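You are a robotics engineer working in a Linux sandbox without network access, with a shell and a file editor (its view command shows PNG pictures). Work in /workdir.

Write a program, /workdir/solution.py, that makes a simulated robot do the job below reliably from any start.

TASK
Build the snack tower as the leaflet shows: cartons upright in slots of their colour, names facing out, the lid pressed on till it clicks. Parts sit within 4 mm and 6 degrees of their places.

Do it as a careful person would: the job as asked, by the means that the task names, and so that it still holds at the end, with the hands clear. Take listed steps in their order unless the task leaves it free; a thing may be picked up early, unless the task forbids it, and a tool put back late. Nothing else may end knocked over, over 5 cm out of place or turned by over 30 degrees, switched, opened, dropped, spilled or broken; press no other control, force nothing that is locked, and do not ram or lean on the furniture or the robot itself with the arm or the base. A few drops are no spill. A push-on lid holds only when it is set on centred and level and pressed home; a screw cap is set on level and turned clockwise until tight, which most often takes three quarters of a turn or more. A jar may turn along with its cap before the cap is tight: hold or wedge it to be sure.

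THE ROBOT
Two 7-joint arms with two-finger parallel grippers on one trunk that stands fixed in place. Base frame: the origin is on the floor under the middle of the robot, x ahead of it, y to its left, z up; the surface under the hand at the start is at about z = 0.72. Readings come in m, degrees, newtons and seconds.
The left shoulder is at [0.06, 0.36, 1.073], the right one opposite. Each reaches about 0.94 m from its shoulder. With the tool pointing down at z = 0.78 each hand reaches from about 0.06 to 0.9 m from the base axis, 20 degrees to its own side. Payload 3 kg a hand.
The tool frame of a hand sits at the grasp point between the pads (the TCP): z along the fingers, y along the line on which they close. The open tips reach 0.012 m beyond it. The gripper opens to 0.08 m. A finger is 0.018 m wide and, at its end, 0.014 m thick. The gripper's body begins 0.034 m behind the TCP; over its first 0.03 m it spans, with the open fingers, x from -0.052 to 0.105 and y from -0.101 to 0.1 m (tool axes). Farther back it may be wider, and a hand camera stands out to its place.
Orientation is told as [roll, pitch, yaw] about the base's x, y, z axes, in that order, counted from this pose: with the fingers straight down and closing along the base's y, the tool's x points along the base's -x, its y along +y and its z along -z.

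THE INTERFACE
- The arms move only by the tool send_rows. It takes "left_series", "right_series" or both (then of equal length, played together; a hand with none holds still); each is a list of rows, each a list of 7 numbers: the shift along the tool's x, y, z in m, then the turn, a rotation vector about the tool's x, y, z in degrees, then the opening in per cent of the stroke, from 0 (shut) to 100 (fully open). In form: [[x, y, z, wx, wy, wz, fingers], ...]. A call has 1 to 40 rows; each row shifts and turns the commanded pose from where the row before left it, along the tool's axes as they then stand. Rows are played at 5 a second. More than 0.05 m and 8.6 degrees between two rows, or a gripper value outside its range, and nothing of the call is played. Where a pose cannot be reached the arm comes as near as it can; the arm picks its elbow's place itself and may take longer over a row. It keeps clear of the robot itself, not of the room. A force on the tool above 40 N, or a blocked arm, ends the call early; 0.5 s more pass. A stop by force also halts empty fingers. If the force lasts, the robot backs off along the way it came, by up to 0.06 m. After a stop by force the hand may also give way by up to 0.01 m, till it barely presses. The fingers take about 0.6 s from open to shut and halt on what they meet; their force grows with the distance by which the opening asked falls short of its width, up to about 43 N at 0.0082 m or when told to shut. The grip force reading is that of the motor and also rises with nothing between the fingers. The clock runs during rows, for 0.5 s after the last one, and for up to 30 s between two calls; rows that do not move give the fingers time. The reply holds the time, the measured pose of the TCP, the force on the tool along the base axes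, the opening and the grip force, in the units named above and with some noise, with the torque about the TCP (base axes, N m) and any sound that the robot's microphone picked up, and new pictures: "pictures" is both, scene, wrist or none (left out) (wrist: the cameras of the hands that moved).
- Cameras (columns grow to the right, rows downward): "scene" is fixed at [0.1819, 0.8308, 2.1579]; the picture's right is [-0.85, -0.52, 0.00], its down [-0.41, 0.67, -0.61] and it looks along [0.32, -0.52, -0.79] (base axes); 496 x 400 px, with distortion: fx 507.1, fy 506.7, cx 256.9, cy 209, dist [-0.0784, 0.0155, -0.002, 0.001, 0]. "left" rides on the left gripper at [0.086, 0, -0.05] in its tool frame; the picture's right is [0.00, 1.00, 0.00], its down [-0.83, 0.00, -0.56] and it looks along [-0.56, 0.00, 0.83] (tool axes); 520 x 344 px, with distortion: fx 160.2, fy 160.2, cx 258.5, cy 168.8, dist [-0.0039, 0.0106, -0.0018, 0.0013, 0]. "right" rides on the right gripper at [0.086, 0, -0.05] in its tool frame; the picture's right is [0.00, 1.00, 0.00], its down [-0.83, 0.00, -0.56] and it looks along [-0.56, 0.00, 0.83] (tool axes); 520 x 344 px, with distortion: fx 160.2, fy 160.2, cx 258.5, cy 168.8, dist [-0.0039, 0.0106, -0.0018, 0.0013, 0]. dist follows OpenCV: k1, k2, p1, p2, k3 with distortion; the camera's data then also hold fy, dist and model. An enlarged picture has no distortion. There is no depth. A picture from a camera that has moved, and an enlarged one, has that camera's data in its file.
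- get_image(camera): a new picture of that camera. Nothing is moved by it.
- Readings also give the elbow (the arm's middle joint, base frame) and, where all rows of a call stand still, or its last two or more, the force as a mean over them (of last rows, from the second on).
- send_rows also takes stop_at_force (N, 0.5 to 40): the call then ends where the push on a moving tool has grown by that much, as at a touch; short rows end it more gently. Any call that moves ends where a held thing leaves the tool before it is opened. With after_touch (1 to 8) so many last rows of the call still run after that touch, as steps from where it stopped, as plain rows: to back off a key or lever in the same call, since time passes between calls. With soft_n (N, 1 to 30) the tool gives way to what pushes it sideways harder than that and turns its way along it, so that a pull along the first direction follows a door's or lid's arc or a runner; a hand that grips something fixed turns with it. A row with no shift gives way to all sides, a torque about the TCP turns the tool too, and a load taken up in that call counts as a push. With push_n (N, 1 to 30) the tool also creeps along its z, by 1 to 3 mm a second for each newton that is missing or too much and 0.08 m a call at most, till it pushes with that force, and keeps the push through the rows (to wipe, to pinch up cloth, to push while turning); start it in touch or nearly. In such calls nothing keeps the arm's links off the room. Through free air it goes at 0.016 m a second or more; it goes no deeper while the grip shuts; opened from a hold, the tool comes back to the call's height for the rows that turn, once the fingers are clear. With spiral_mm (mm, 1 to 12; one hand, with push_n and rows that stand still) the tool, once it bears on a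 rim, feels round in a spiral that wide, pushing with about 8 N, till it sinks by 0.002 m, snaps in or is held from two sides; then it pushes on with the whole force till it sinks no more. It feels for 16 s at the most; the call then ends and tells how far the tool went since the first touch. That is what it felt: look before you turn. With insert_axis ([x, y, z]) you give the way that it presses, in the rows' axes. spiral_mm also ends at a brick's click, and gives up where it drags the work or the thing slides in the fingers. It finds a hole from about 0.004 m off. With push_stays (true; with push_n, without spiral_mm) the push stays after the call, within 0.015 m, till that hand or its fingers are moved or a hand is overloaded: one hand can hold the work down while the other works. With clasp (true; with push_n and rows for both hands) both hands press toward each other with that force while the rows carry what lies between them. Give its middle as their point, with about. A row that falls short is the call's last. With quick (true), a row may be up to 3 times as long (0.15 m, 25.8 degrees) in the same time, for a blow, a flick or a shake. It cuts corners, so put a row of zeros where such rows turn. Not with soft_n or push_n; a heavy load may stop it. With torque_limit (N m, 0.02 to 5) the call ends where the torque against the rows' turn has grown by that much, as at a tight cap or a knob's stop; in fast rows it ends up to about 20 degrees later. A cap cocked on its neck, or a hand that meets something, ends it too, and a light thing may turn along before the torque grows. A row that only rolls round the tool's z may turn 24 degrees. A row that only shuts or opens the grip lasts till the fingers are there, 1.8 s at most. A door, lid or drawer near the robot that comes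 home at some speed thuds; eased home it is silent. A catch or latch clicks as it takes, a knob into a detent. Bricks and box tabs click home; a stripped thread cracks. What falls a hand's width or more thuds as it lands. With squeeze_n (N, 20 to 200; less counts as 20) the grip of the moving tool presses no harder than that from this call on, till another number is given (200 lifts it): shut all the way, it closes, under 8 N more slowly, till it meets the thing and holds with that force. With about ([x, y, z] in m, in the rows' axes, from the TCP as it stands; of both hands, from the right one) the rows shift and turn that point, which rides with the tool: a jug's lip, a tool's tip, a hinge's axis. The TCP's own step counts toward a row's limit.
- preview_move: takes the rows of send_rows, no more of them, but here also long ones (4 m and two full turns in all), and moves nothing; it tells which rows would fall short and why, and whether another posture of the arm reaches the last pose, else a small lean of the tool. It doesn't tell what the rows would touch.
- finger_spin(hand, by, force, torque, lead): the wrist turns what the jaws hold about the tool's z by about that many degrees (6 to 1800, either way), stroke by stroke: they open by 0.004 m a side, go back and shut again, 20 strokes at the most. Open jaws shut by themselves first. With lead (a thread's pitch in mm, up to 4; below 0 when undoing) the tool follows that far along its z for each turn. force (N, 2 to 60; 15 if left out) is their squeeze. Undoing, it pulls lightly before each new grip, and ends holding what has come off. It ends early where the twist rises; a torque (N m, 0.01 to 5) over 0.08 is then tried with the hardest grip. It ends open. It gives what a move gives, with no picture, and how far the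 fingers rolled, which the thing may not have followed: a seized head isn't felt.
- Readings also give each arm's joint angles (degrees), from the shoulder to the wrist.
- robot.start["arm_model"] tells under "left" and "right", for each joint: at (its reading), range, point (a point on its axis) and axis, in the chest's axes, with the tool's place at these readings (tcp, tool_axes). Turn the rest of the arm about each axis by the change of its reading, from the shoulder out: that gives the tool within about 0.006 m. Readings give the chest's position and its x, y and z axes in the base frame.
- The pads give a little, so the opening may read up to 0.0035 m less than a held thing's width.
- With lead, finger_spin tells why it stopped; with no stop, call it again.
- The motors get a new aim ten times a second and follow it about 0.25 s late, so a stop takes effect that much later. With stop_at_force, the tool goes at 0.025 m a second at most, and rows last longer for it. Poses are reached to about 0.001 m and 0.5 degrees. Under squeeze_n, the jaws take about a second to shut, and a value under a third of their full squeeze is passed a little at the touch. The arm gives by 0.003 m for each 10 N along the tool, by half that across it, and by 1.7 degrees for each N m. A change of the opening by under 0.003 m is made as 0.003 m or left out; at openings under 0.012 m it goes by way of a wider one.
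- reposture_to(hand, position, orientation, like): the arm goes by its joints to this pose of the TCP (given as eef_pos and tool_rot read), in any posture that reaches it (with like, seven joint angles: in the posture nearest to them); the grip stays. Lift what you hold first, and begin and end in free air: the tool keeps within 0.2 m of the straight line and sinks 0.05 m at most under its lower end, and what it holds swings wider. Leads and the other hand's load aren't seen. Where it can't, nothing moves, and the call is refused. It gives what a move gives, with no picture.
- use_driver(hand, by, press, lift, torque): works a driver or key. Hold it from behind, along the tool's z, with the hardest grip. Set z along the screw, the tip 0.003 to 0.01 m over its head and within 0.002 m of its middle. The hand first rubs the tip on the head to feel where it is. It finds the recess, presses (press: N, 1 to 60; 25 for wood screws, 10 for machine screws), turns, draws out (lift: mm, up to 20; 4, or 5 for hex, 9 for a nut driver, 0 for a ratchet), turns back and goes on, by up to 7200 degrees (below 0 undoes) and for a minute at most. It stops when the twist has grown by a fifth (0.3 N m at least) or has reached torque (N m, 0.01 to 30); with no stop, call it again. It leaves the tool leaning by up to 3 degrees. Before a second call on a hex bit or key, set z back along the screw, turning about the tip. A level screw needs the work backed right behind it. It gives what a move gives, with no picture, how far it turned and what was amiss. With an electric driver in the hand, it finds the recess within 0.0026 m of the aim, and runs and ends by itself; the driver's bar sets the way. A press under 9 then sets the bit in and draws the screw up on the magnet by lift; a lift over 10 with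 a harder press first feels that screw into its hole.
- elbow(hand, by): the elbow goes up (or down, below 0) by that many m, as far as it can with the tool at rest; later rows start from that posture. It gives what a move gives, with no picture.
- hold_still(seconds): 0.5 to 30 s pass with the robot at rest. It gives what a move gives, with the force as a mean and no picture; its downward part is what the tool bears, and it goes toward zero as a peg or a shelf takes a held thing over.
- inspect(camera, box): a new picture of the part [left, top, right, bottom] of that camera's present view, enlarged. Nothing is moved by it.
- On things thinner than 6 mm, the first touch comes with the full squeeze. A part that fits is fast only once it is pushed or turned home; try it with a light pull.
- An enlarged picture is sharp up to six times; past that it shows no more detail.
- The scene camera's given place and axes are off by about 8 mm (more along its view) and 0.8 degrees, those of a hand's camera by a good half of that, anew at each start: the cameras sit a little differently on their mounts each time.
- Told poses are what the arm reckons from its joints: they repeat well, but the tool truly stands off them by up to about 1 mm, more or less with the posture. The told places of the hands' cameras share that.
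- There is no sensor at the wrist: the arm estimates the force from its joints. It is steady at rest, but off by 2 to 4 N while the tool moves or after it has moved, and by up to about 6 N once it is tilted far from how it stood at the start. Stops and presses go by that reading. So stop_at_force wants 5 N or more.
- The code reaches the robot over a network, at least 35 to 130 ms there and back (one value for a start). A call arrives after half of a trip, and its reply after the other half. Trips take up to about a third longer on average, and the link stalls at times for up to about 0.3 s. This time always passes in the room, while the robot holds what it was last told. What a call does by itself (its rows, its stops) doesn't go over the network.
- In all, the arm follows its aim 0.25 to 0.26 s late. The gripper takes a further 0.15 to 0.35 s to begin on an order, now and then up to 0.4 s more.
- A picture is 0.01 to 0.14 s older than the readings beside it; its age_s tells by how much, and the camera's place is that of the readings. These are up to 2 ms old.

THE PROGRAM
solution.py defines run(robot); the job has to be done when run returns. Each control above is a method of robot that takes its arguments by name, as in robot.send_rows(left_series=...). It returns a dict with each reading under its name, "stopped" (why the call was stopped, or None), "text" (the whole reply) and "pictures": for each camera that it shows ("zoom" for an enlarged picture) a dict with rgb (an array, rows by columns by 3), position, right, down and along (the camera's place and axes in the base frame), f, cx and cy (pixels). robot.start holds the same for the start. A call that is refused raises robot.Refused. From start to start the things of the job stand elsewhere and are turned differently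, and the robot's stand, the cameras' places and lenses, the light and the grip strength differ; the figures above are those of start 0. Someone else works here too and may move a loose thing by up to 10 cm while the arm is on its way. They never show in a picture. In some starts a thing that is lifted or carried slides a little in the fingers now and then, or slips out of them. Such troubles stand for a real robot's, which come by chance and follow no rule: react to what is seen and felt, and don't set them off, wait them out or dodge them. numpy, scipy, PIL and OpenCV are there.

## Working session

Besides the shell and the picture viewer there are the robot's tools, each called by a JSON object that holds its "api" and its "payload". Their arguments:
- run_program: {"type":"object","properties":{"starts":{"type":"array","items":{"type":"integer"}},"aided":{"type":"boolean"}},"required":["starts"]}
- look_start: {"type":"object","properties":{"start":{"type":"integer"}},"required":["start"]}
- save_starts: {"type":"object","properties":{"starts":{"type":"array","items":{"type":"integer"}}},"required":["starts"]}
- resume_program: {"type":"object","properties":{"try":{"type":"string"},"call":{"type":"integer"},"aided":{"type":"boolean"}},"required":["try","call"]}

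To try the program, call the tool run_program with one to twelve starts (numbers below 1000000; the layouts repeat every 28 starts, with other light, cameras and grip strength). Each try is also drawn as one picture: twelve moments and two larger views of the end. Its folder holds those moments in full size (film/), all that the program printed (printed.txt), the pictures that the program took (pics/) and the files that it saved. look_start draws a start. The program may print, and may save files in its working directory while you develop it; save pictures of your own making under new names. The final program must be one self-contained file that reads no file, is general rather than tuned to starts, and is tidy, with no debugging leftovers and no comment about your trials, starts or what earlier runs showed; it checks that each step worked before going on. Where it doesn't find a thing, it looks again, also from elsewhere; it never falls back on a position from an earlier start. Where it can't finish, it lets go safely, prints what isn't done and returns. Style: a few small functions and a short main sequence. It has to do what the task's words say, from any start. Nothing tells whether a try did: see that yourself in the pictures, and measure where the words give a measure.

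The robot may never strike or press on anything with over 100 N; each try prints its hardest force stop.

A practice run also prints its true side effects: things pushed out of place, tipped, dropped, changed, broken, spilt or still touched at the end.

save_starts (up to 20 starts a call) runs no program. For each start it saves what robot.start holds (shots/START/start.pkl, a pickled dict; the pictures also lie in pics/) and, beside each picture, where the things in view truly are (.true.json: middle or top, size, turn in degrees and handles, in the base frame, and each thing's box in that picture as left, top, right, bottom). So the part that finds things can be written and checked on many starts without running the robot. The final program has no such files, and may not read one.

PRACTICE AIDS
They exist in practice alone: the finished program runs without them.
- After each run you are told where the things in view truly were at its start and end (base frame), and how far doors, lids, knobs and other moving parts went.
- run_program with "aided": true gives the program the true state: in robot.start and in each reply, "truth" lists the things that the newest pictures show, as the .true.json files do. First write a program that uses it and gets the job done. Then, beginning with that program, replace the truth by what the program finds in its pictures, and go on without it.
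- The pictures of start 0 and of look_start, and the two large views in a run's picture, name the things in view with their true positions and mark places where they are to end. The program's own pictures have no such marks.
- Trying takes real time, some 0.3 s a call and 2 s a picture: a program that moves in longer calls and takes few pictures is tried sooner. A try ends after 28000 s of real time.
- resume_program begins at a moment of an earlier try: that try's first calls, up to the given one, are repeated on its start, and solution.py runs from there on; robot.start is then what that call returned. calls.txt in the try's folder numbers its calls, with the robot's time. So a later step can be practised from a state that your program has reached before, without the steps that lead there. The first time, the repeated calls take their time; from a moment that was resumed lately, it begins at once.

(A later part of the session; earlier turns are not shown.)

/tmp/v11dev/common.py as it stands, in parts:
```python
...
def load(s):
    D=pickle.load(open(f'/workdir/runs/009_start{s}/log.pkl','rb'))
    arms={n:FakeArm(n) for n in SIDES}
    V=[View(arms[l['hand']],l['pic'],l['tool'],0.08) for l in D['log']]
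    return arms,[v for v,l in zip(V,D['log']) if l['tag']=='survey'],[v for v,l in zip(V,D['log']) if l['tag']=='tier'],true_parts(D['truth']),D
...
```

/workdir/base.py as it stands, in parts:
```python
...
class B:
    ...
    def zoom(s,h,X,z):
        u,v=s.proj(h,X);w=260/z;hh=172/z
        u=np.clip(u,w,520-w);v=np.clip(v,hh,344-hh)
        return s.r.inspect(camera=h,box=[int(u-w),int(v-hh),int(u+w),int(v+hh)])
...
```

{"api": "run_program", "payload": {"starts": [305], "aided": true}}

```text
start 305: the program ran to its end; ended at 615 s after 319 calls; force stops 0; side effects: none; picture: runs/077_start305/film.png
truly, at the start (base frame, m): large round tier middle [0.675, 0.038, 0.731], turned -86.0 degrees; yellow wafer carton middle [0.725, 0.273, 0.764], turned -12.0 degrees; green cracker carton middle [0.511, 0.193, 0.764], turned 73.0 degrees; yellow wafer carton middle [0.676, 0.19, 0.764], turned -31.0 degrees; green cracker carton middle [0.51, 0.273, 0.764], turned -167.0 degrees; yellow wafer carton middle [0.429, 0.256, 0.764], turned -80.0 degrees; green cracker carton middle [0.596, 0.204, 0.764], turned 115.0 degrees; gold square column middle [0.477, 0.0, 0.771], turned 20.0 degrees; small round tier middle [0.664, -0.286, 0.762], turned -4.0 degrees; purple sweet carton middle [0.522, 0.12, 0.755], turned -26.0 degrees; purple sweet carton middle [0.497, 0.064, 0.755], turned -73.0 degrees; purple sweet carton middle [0.549, -0.319, 0.755], turned -34.0 degrees; purple sweet carton middle [0.466, -0.275, 0.755], turned -152.0 degrees; pink thank-you topper middle [0.576, -0.245, 0.78], turned -90.0 degrees; round lid with gold knob middle [0.524, -0.135, 0.738], turned -84.0 degrees; banknote on a skewer middle [0.552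, -0.4, 0.849], turned -90.0 degrees
truly, at the end (base frame, m): large round tier middle [0.675, 0.038, 0.731], turned -86.0 degrees; yellow wafer carton middle [0.719, -0.015, 0.77], turned 33.0 degrees; green cracker carton middle [0.655, -0.02, 0.77], turned -26.0 degrees; yellow wafer carton middle [0.618, 0.035, 0.77], turned -86.0 degrees; green cracker carton middle [0.647, 0.093, 0.77], turned -146.0 degrees; yellow wafer carton middle [0.712, 0.097, 0.77], turned 154.0 degrees; green cracker carton middle [0.748, 0.043, 0.77], turned 94.0 degrees; gold square column middle [0.684, 0.039, 0.777], turned 4.0 degrees; small round tier middle [0.684, 0.039, 0.858], turned -85.0 degrees; purple sweet carton middle [0.645, 0.036, 0.857], turned -85.0 degrees; purple sweet carton middle [0.686, 0.0, 0.857], turned 5.0 degrees; purple sweet carton middle [0.722, 0.042, 0.857], turned 95.0 degrees; purple sweet carton middle [0.68, 0.077, 0.857], turned -176.0 degrees; pink thank-you topper middle [0.684, 0.04, 0.96], turned -86.0 degrees; round lid with gold knob middle [0.684, 0.039, 0.912], turned -173.0 degrees; banknote on a skewer middle [0.492, -0.445, 0.849], turned -90.0 degrees
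The tower is built.
real 600s cpu 42s views 77
```

```bash
cd /workdir && cp final_v12.py solution.py && python3 - <<'E'
import glob,json,cv2,numpy as np
run='runs/076_start305'
fs=sorted(glob.glob(run+'/pics/*zoom.png'))
calls=[l.split() for l in open(run+'/calls.txt')]
ins=[c for c in calls if c[3]=='inspect']
print(len(fs),len(ins))
prev=0
for i,(f,c) in enumerate(zip(fs,ins)):
    j=json.load(open(f[:-3]+'json'))
    n=int(c[0]);ts=[float(x[1]) for x in calls[max(prev-1,0):n]]
    print(i,f[-12:-9],n,c[1],np.round(j['position'],2),' '.join('%.1f%s'%(d,'' if x[3]=='send_rows' else x[3][0]) for d,x in zip(np.diff(ts),calls[max(prev,1):n])))
    prev=n
E
```

```text
112 112
0 004 3 6.1 [ 0.43 -0.28  1.09] 2.2 0.1i
1 006 5 8.7 [ 0.51 -0.06  1.09] 2.5 0.1i
2 009 7 14.0 [ 0.82 -0.12  1.09] 5.2 0.1i
3 011 9 16.5 [ 0.89 -0.3   1.09] 2.4 0.1i
4 015 12 26.7 [0.44 0.28 1.09] 6.7 3.4 0.1i
5 018 14 29.2 [0.52 0.06 1.09] 2.4 0.1i
6 021 16 34.3 [0.82 0.12 1.09] 5.0 0.1i
7 023 18 36.8 [0.89 0.3  1.09] 2.4 0.1i
8 028 22 64.5 [0.72 0.07 0.99] 25.4 1.2e 1.0 0.1i
9 031 24 67.6 [0.65 0.09 0.99] 3.0 0.1i
10 033 26 70.7 [0.63 0.02 0.99] 3.1 0.0i
11 042 33 87.3 [0.73 0.   0.99] 5.9 1.1e 1.0 6.4 1.1e 1.1 0.0i
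12 045 35 90.5 [ 0.66 -0.01  0.99] 3.1 0.1i
13 047 37 94.0 [0.63 0.06 0.99] 3.4 0.1i
14 054 42 120.0 [0.55 0.28 0.91] 16.1 1.2e 1.0 7.6 0.1i
15 059 46 128.5 [0.64 0.29 0.89] 5.9 1.5e 1.0 0.1i
16 065 51 138.2 [ 0.65 -0.06  0.95] 1.2 2.8 1.2 4.4 0.1i
17 068 54 143.0 [ 0.65 -0.06  0.89] 1.1 3.6 0.1i
18 075 60 150.7 [ 0.65 -0.06  0.9 ] 1.3 2.5 1.2 1.8 0.8 0.1i
19 077 62 154.1 [0.61 0.23 0.91] 3.3 0.1i
20 083 67 163.4 [0.61 0.11 0.96] 1.8 2.6 1.4 3.4 0.1i
21 087 70 168.2 [0.61 0.11 0.9 ] 1.2 3.6 0.0i
22 094 76 176.0 [0.61 0.11 0.91] 1.3 2.6 1.1 1.9 0.8 0.1i
23 101 81 193.0 [0.44 0.16 0.88] 6.7 1.1e 1.0 8.1 0.1i
24 107 86 204.4 [0.63 0.14 0.93] 1.2 2.6 1.4 6.1 0.1i
25 110 89 209.1 [0.63 0.14 0.87] 1.1 3.5 0.1i
26 117 95 216.7 [0.63 0.14 0.88] 1.2 2.4 1.2 1.9 0.8 0.1i
27 123 100 232.2 [0.56 0.27 0.91] 7.8 1.3e 1.0 5.3 0.1i
28 128 105 241.9 [0.74 0.12 0.96] 1.2 2.8 1.6 4.0 0.1i
29 132 108 246.6 [0.74 0.12 0.9 ] 1.2 3.4 0.1i
30 138 114 254.2 [0.74 0.12 0.92] 1.2 2.4 1.2 1.9 0.8 0.1i
31 142 117 268.7 [0.49 0.11 0.89] 6.8 7.6 0.1i
32 148 122 279.5 [0.58 0.02 0.95] 1.2 2.9 1.4 5.2 0.1i
33 151 125 284.1 [0.58 0.02 0.88] 1.1 3.4 0.1i
34 157 131 292.0 [0.58 0.02 0.9 ] 1.3 2.4 1.5 1.8 0.8 0.1i
35 163 136 306.3 [0.44 0.25 0.91] 6.9 1.7e 1.0 4.6 0.1i
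36 172 144 318.0 [0.44 0.28 1.09] 1.2 3.0 1.2 1.4 1.1 1.7 2.0 0.1i
37 174 146 320.9 [0.52 0.06 1.09] 2.8 0.1i
38 176 148 326.0 [0.82 0.12 1.09] 5.0 0.1i
39 178 150 328.6 [0.88 0.3  1.09] 2.6 0.0i
40 182 153 338.6 [ 0.43 -0.28  1.09] 6.5 3.4 0.1i
41 184 155 341.1 [ 0.51 -0.06  1.09] 2.4 0.1i
42 188 159 349.1 [ 0.82 -0.12  1.09] 5.4 1.4e 1.1 0.1i
43 190 161 351.7 [ 0.89 -0.3   1.09] 2.5 0.1i
44 194 164 395.7 [0.66 0.4  0.91] 36.6 7.3 0.1i
45 196 166 407.6 [0.56 0.35 0.88] 11.8 0.1i
46 204 173 422.8 [0.69 0.34 0.8 ] 3.4 2.8 1.2 5.6 1.1e 1.0 0.1i
47 207 176 429.7 [0.56 0.35 0.86] 1.4 5.4 0.1i
48 213 181 436.1 [0.56 0.35 0.88] 1.1 2.2 1.2 1.8 0.1i
49 216 184 441.9 [0.44 0.28 1.09] 2.3 3.4 0.1i
50 218 186 444.4 [0.52 0.06 1.09] 2.4 0.1i
51 220 188 449.3 [0.82 0.12 1.09] 4.8 0.1i
52 222 190 452.0 [0.88 0.3  1.09] 2.6 0.1i
53 226 193 462.1 [ 0.43 -0.28  1.09] 6.6 3.4 0.1i
54 228 195 464.6 [ 0.51 -0.06  1.09] 2.4 0.1i
55 232 199 472.7 [ 0.82 -0.12  1.09] 5.3 1.7e 1.0 0.1i
56 234 201 475.6 [ 0.89 -0.3   1.09] 2.9 0.0i
57 238 204 493.6 [0.56 0.45 0.91] 12.3 5.6 0.1i
58 240 206 504.0 [0.56 0.35 0.88] 10.3 0.1i
59 248 213 517.3 [0.69 0.34 0.8 ] 1.1 2.6 1.4 5.6 1.5e 1.0 0.1i
60 253 218 523.6 [0.69 0.34 0.82] 1.1 2.3 1.0 1.8 0.1i
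61 257 222 532.3 [0.69 0.11 0.91] 6.4 1.2e 1.0 0.1i
62 262 226 543.2 [0.78 0.24 0.89] 8.7 1.1e 1.0 0.1i
63 267 231 556.6 [0.58 0.05 0.95] 1.1 2.8 1.2 8.2 0.1i
64 270 234 561.4 [0.58 0.04 0.88] 1.1 3.6 0.1i
65 276 240 569.0 [0.58 0.04 0.9 ] 1.2 2.2 1.5 1.8 0.8 0.1i
66 282 245 585.9 [0.56 0.03 0.88] 6.3 1.3e 1.0 8.2 0.1i
67 287 250 595.7 [0.78 0.04 0.94] 1.1 2.8 1.7 4.1 0.1i
68 290 253 600.5 [0.78 0.04 0.87] 1.1 3.6 0.1i
69 297 259 608.2 [0.78 0.04 0.88] 1.4 2.4 1.2 1.8 0.8 0.1i
70 301 263 616.1 [ 0.61 -0.34  0.89] 5.8 1.1e 1.0 0.0i
71 308 270 628.0 [ 0.63 -0.    0.99] 1.2 2.8 1.2 4.5 1.1e 1.0 0.1i
72 311 273 631.2 [0.63 0.09 0.97] 1.5 1.6 0.1i
73 317 279 638.6 [0.63 0.09 0.99] 1.4 2.1 1.2 1.8 0.8 0.1i
74 320 281 642.8 [0.42 0.04 0.89] 4.1 0.1i
75 328 289 656.1 [ 0.43 -0.28  1.09] 1.1 2.8 1.4 1.3 1.2 1.6 3.8 0.1i
76 330 291 658.6 [ 0.51 -0.06  1.09] 2.4 0.1i
77 332 293 663.5 [ 0.82 -0.12  1.09] 4.8 0.1i
78 334 295 666.0 [ 0.89 -0.3   1.09] 2.5 0.0i
79 337 298 676.2 [0.44 0.28 1.09] 6.7 3.4 0.1i
80 340 300 679.1 [0.52 0.06 1.09] 2.8 0.1i
81 342 302 684.6 [0.82 0.12 1.09] 5.4 0.1i
82 344 304 687.5 [0.89 0.3  1.09] 2.8 0.1i
83 347 307 704.1 [0.42 0.04 0.87] 9.5 7.1 0.0i
84 355 314 717.1 [ 0.69 -0.09  1.01] 1.2 2.8 1.6 5.3 1.0e 1.0 0.1i
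85 358 317 721.1 [ 0.69 -0.09  0.96] 1.1 2.8 0.1i
86 364 323 728.5 [ 0.69 -0.09  0.98] 1.2 2.2 1.2 1.8 0.9 0.1i
87 366 325 733.7 [ 0.51 -0.36  0.86] 5.1 0.1i
88 373 332 747.3 [ 0.69 -0.02  0.99] 1.1 2.8 1.4 6.1 1.1e 1.0 0.1i
89 376 335 751.3 [ 0.69 -0.02  0.95] 1.1 2.8 0.1i
90 383 341 759.0 [ 0.69 -0.02  0.96] 1.4 2.4 1.2 1.8 0.8 0.1i
91 385 343 762.2 [0.48 0.04 0.87] 3.1 0.1i
92 390 348 774.3 [0.81 0.05 1.01] 1.3 2.8 1.4 6.5 0.1i
93 393 351 778.3 [0.81 0.05 0.96] 1.1 2.8 0.1i
94 399 357 786.1 [0.81 0.05 0.98] 1.2 2.4 1.5 1.8 0.8 0.1i
95 402 359 793.8 [ 0.51 -0.36  0.91] 7.6 0.1i
96 407 364 804.2 [ 0.47 -0.08  0.9 ] 1.0 2.6 1.4 5.3 0.1i
97 412 369 810.4 [ 0.47 -0.08  0.91] 1.1 2.2 1.0 1.8 0.1i
98 417 374 826.2 [0.41 0.04 0.89] 6.5 6.8 1.4e 1.0 0.1i
99 423 379 837.1 [0.72 0.04 1.03] 1.2 2.5 1.5 5.6 0.1i
100 426 382 841.2 [0.72 0.04 0.98] 1.2 2.8 0.1i
101 432 388 849.0 [0.72 0.04 0.99] 1.2 2.2 1.7 1.8 0.8 0.1i
102 434 390 853.1 [ 0.56 -0.06  0.85] 4.0 0.1i
103 439 395 863.0 [0.72 0.14 1.02] 1.0 2.6 1.2 5.1 0.0i
104 442 398 866.5 [0.76 0.07 1.  ] 1.6 1.8 0.1i
105 452 408 878.3 [0.76 0.07 1.01] 1.5 1.6 1.0 1.0 1.0 1.0 2.0 1.8 0.8 0.1i
106 456 411 890.4 [ 0.53 -0.33  0.91] 6.7 5.3 0.1i
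107 458 413 894.1 [ 0.62 -0.34  0.91] 3.6 0.1i
108 466 421 910.9 [ 0.69 -0.05  1.11] 2.0 1.3 2.6 1.0 1.2 3.6 5.0 0.1i
109 469 424 913.7 [ 0.69 -0.05  1.09] 1.1 1.6 0.1i
110 476 431 924.3 [ 0.64 -0.05  1.11] 1.5 3.0 1.0 1.6 1.8 1.6 0.1i
111 478 433 926.0 [ 0.69 -0.05  1.11] 1.6 0.1i
```

```bash
cd /workdir && python3 - <<'E'
import glob,cv2,numpy as np
fs=sorted(glob.glob('runs/076_start305/pics/*zoom.png'))
ims=[]
for i in (35,36,44,45,46,47,48,57,58,59,60,61):
    im=cv2.resize(cv2.imread(fs[i]),(520,344));cv2.putText(im,str(i),(5,18),0,.6,(0,255,255),2);ims.append(im)
cv2.imwrite('o.png',np.vstack([np.hstack(ims[i:i+3]) for i in range(0,12,3)]))
E
cat > solution.py <<'E'
def run(robot):
    print(robot.start.get("stopped"), robot.start.get("left_ft_force"), robot.start.get("right_ft_force"))
E
```

```text
(no output)
```

{"api": "resume_program", "payload": {"try": "076_start305", "call": 220}}

```text
start 305: the program ran to its end; ended at 531 s after 0 calls; force stops 0; side effects: none; picture: runs/078_start305/film.png
truly, at the start (base frame, m): large round tier middle [0.675, 0.038, 0.731], turned -86.0 degrees; yellow wafer carton middle [0.725, 0.273, 0.764], turned -12.0 degrees; green cracker carton middle [0.511, 0.193, 0.764], turned 73.0 degrees; yellow wafer carton middle [0.676, 0.19, 0.764], turned -31.0 degrees; green cracker carton middle [0.51, 0.273, 0.764], turned -167.0 degrees; yellow wafer carton middle [0.429, 0.256, 0.764], turned -80.0 degrees; green cracker carton middle [0.596, 0.204, 0.764], turned 115.0 degrees; gold square column middle [0.477, 0.0, 0.771], turned 20.0 degrees; small round tier middle [0.664, -0.286, 0.762], turned -4.0 degrees; purple sweet carton middle [0.522, 0.12, 0.755], turned -26.0 degrees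; purple sweet carton middle [0.497, 0.064, 0.755], turned -73.0 degrees; purple sweet carton middle [0.549, -0.319, 0.755], turned -34.0 degrees; purple sweet carton middle [0.466, -0.275, 0.755], turned -152.0 degrees; pink thank-you topper middle [0.576, -0.245, 0.78], turned -90.0 degrees; round lid with gold knob middle [0.524, -0.135, 0.738], turned -84.0 degrees; banknote on a skewer middle [0.552, -0.4, 0.849], turned -90.0 degrees
truly, at the end (base frame, m): large round tier middle [0.675, 0.039, 0.731], turned -86.0 degrees; yellow wafer carton middle [0.719, -0.015, 0.77], turned 34.0 degrees; green cracker carton middle [0.654, -0.02, 0.77], turned -26.0 degrees; yellow wafer carton middle [0.619, 0.035, 0.77], turned -86.0 degrees; green cracker carton middle [0.691, 0.24, 0.764], turned 0.0 degrees; yellow wafer carton middle [0.712, 0.097, 0.77], turned 153.0 degrees; green cracker carton middle [0.749, 0.043, 0.77], turned 93.0 degrees; gold square column middle [0.477, 0.0, 0.771], turned 20.0 degrees; small round tier middle [0.664, -0.286, 0.762], turned -4.0 degrees; purple sweet carton middle [0.522, 0.12, 0.755], turned -26.0 degrees; purple sweet carton middle [0.497, 0.064, 0.755], turned -73.0 degrees; purple sweet carton middle [0.549, -0.319, 0.755], turned -34.0 degrees; purple sweet carton middle [0.466, -0.275, 0.755], turned -152.0 degrees; pink thank-you topper middle [0.576, -0.245, 0.78], turned -90.0 degrees; round lid with gold knob middle [0.524, -0.135, 0.738], turned -84.0 degrees; banknote on a skewer middle [0.492, -0.445, 0.849], turned -90.0 degrees
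None [-1.5, -0.3, -0.1] [-1.8, 0.5, -0.8]
```

View /workdir/o.png

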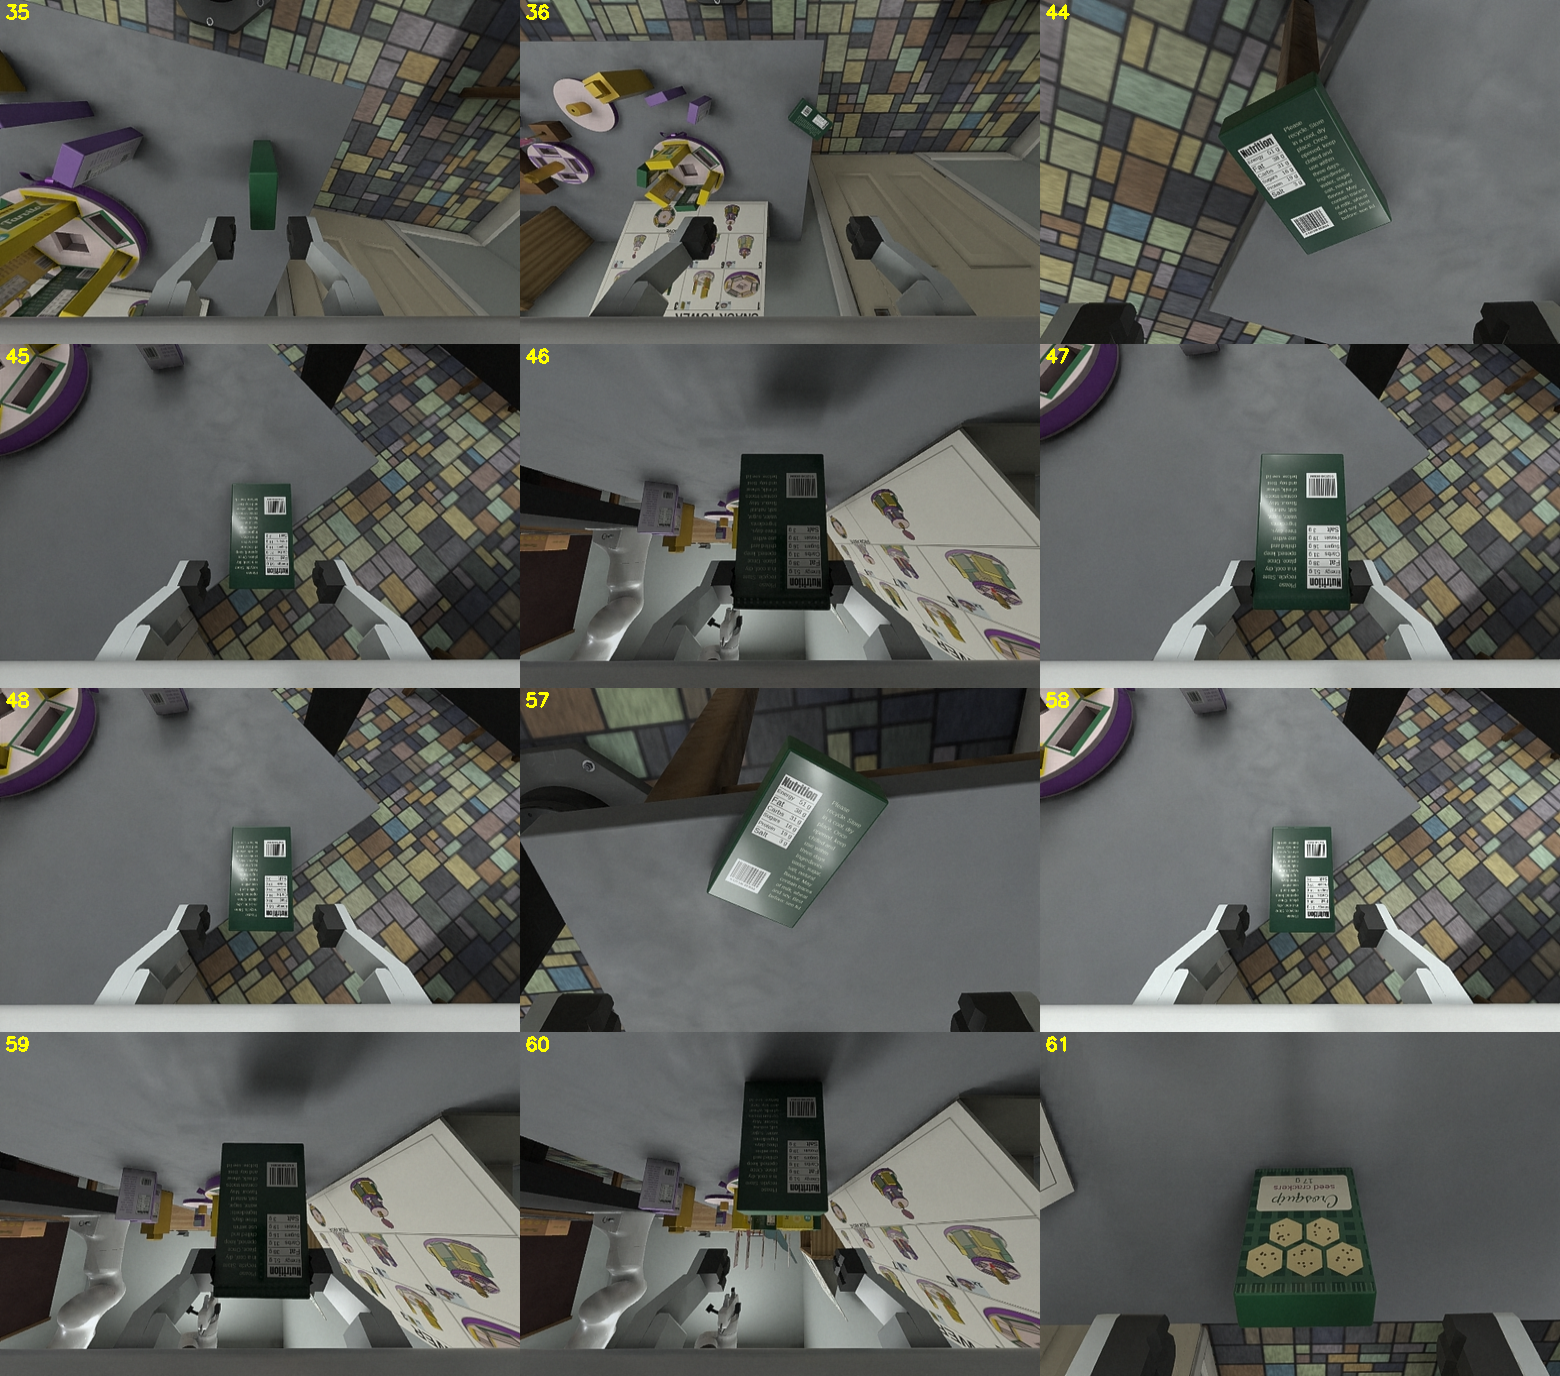

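{"api": "resume_program", "payload": {"try": "076_start305", "call": 404}}

```text
start 305: the program ran to its end; ended at 815 s after 0 calls; force stops 5, the hardest at 68 N; side effects: none; picture: runs/079_start305/film.png
truly, at the start (base frame, m): large round tier middle [0.675, 0.038, 0.731], turned -86.0 degrees; yellow wafer carton middle [0.725, 0.273, 0.764], turned -12.0 degrees; green cracker carton middle [0.511, 0.193, 0.764], turned 73.0 degrees; yellow wafer carton middle [0.676, 0.19, 0.764], turned -31.0 degrees; green cracker carton middle [0.51, 0.273, 0.764], turned -167.0 degrees; yellow wafer carton middle [0.429, 0.256, 0.764], turned -80.0 degrees; green cracker carton middle [0.596, 0.204, 0.764], turned 115.0 degrees; gold square column middle [0.477, 0.0, 0.771], turned 20.0 degrees; small round tier middle [0.664, -0.286, 0.762], turned -4.0 degrees; purple sweet carton middle [0.522, 0.12, 0.755], turned -26.0 degrees; purple sweet carton middle [0.497, 0.064, 0.755], turned -73.0 degrees; purple sweet carton middle [0.549, -0.319, 0.755], turned -34.0 degrees; purple sweet carton middle [0.466, -0.275, 0.755], turned -152.0 degrees; pink thank-you topper middle [0.576, -0.245, 0.78], turned -90.0 degrees; round lid with gold knob middle [0.524, -0.135, 0.738], turned -84.0 degrees; banknote on a skewer middle [0.552, -0.4, 0.849], turned -90.0 degrees
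truly, at the end (base frame, m): large round tier middle [0.675, 0.039, 0.731], turned -86.0 degrees; yellow wafer carton middle [0.719, -0.015, 0.77], turned 34.0 degrees; green cracker carton middle [0.654, -0.02, 0.77], turned -26.0 degrees; yellow wafer carton middle [0.619, 0.035, 0.77], turned -86.0 degrees; green cracker carton middle [0.647, 0.093, 0.77], turned -146.0 degrees; yellow wafer carton middle [0.712, 0.097, 0.77], turned 153.0 degrees; green cracker carton middle [0.749, 0.043, 0.77], turned 93.0 degrees; small round tier middle [0.683, 0.039, 0.858], turned -86.0 degrees; purple sweet carton middle [0.522, 0.12, 0.755], turned -26.0 degrees; purple sweet carton middle [0.68, 0.0, 0.863], turned 4.0 degrees; purple sweet carton middle [0.549, -0.319, 0.755], turned -34.0 degrees; purple sweet carton middle [0.466, -0.275, 0.755], turned -152.0 degrees; pink thank-you topper middle [0.576, -0.245, 0.78], turned -90.0 degrees; round lid with gold knob middle [0.524, -0.135, 0.738], turned -84.0 degrees
None [-1.4, -0.6, 0.0] [-1.7, -0.6, 0.0]
```

{"api": "resume_program", "payload": {"try": "076_start305", "call": 279}}

```text
start 305: the program ran to its end; ended at 639 s after 0 calls; force stops 0; side effects: none; picture: runs/080_start305/film.png
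truly, at the start (base frame, m): large round tier middle [0.675, 0.038, 0.731], turned -86.0 degrees; yellow wafer carton middle [0.725, 0.273, 0.764], turned -12.0 degrees; green cracker carton middle [0.511, 0.193, 0.764], turned 73.0 degrees; yellow wafer carton middle [0.676, 0.19, 0.764], turned -31.0 degrees; green cracker carton middle [0.51, 0.273, 0.764], turned -167.0 degrees; yellow wafer carton middle [0.429, 0.256, 0.764], turned -80.0 degrees; green cracker carton middle [0.596, 0.204, 0.764], turned 115.0 degrees; gold square column middle [0.477, 0.0, 0.771], turned 20.0 degrees; small round tier middle [0.664, -0.286, 0.762], turned -4.0 degrees; purple sweet carton middle [0.522, 0.12, 0.755], turned -26.0 degrees; purple sweet carton middle [0.497, 0.064, 0.755], turned -73.0 degrees; purple sweet carton middle [0.549, -0.319, 0.755], turned -34.0 degrees; purple sweet carton middle [0.466, -0.275, 0.755], turned -152.0 degrees; pink thank-you topper middle [0.576, -0.245, 0.78], turned -90.0 degrees; round lid with gold knob middle [0.524, -0.135, 0.738], turned -84.0 degrees; banknote on a skewer middle [0.552, -0.4, 0.849], turned -90.0 degrees
truly, at the end (base frame, m): large round tier middle [0.675, 0.038, 0.731], turned -86.0 degrees; yellow wafer carton middle [0.719, -0.015, 0.77], turned 34.0 degrees; green cracker carton middle [0.654, -0.02, 0.77], turned -26.0 degrees; yellow wafer carton middle [0.619, 0.035, 0.77], turned -86.0 degrees; green cracker carton middle [0.647, 0.093, 0.77], turned -146.0 degrees; yellow wafer carton middle [0.712, 0.097, 0.77], turned 153.0 degrees; green cracker carton middle [0.749, 0.043, 0.77], turned 93.0 degrees; small round tier middle [0.684, 0.039, 0.858], turned -86.0 degrees; purple sweet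 carton middle [0.522, 0.12, 0.755], turned -26.0 degrees; purple sweet carton middle [0.497, 0.064, 0.755], turned -73.0 degrees; purple sweet carton middle [0.549, -0.319, 0.755], turned -34.0 degrees; purple sweet carton middle [0.466, -0.275, 0.755], turned -152.0 degrees; pink thank-you topper middle [0.576, -0.245, 0.78], turned -90.0 degrees; round lid with gold knob middle [0.524, -0.135, 0.738], turned -84.0 degrees; snack tower leaflet middle [0.909, 0.029, 0.853], turned -90.0 degrees; banknote on a skewer middle [0.672, -0.4, 0.849], turned -90.0 degrees
None [-1.2, 0.2, -0.1] [-0.8, 0.2, 0.0]
```

```bash
cd /workdir && python3 - <<'E'
import glob,cv2,numpy as np
fs=sorted(glob.glob('runs/076_start305/pics/*zoom.png'))
ims=[]
for i in (68,69,70,71,72,73,74,83,84,85,86,105):
    im=cv2.resize(cv2.imread(fs[i]),(520,344));cv2.putText(im,str(i),(5,18),0,.6,(0,255,255),2);ims.append(im)
cv2.imwrite('o.png',np.vstack([np.hstack(ims[i:i+3]) for i in range(0,12,3)]))
E
ls runs/079_start305; paste runs/076_start305/calls.txt runs/079_start305/calls.txt | awk '{d=$2-$6; if ((d-p)^2>0.09) print $0, d; p=d}' | head -20
```

```text
calls.txt
film
film.png
printed.txt
solution.py
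285 649.4 s send_rows	285 653.2 s send_rows -3.8
288 656.0 s send_rows	288 657.7 s send_rows -1.7
290 658.5 s send_rows	290 660.5 s send_rows -2
294 666.0 s send_rows	294 666.8 s send_rows -0.8
296 672.7 s send_rows	296 668.0 s send_rows 4.7
299 679.0 s send_rows	299 672.3 s send_rows 6.7
301 684.5 s send_rows	301 673.5 s send_rows 11
303 687.4 s send_rows	303 674.6 s send_rows 12.8
305 697.0 s send_rows	305 679.6 s send_rows 17.4
306 704.1 s send_rows	306 681.0 s send_rows 23.1
310 709.7 s send_rows	310 686.3 s send_rows 23.4
311 715.0 s send_rows	311 687.7 s send_rows 27.3
324 733.6 s send_rows	324 702.8 s send_rows 30.8
329 745.1 s send_rows	329 709.5 s send_rows 35.6
347 774.2 s send_rows	347 737.7 s send_rows 36.5
349 775.4 s send_rows	349 739.6 s send_rows 35.8
358 793.7 s send_rows	358 753.0 s send_rows 40.7
363 804.1 s send_rows	363 759.6 s send_rows 44.5
370 816.9 s send_rows	370 766.8 s send_rows 50.1
371 823.7 s send_rows	371 768.4 s send_rows 55.3
```

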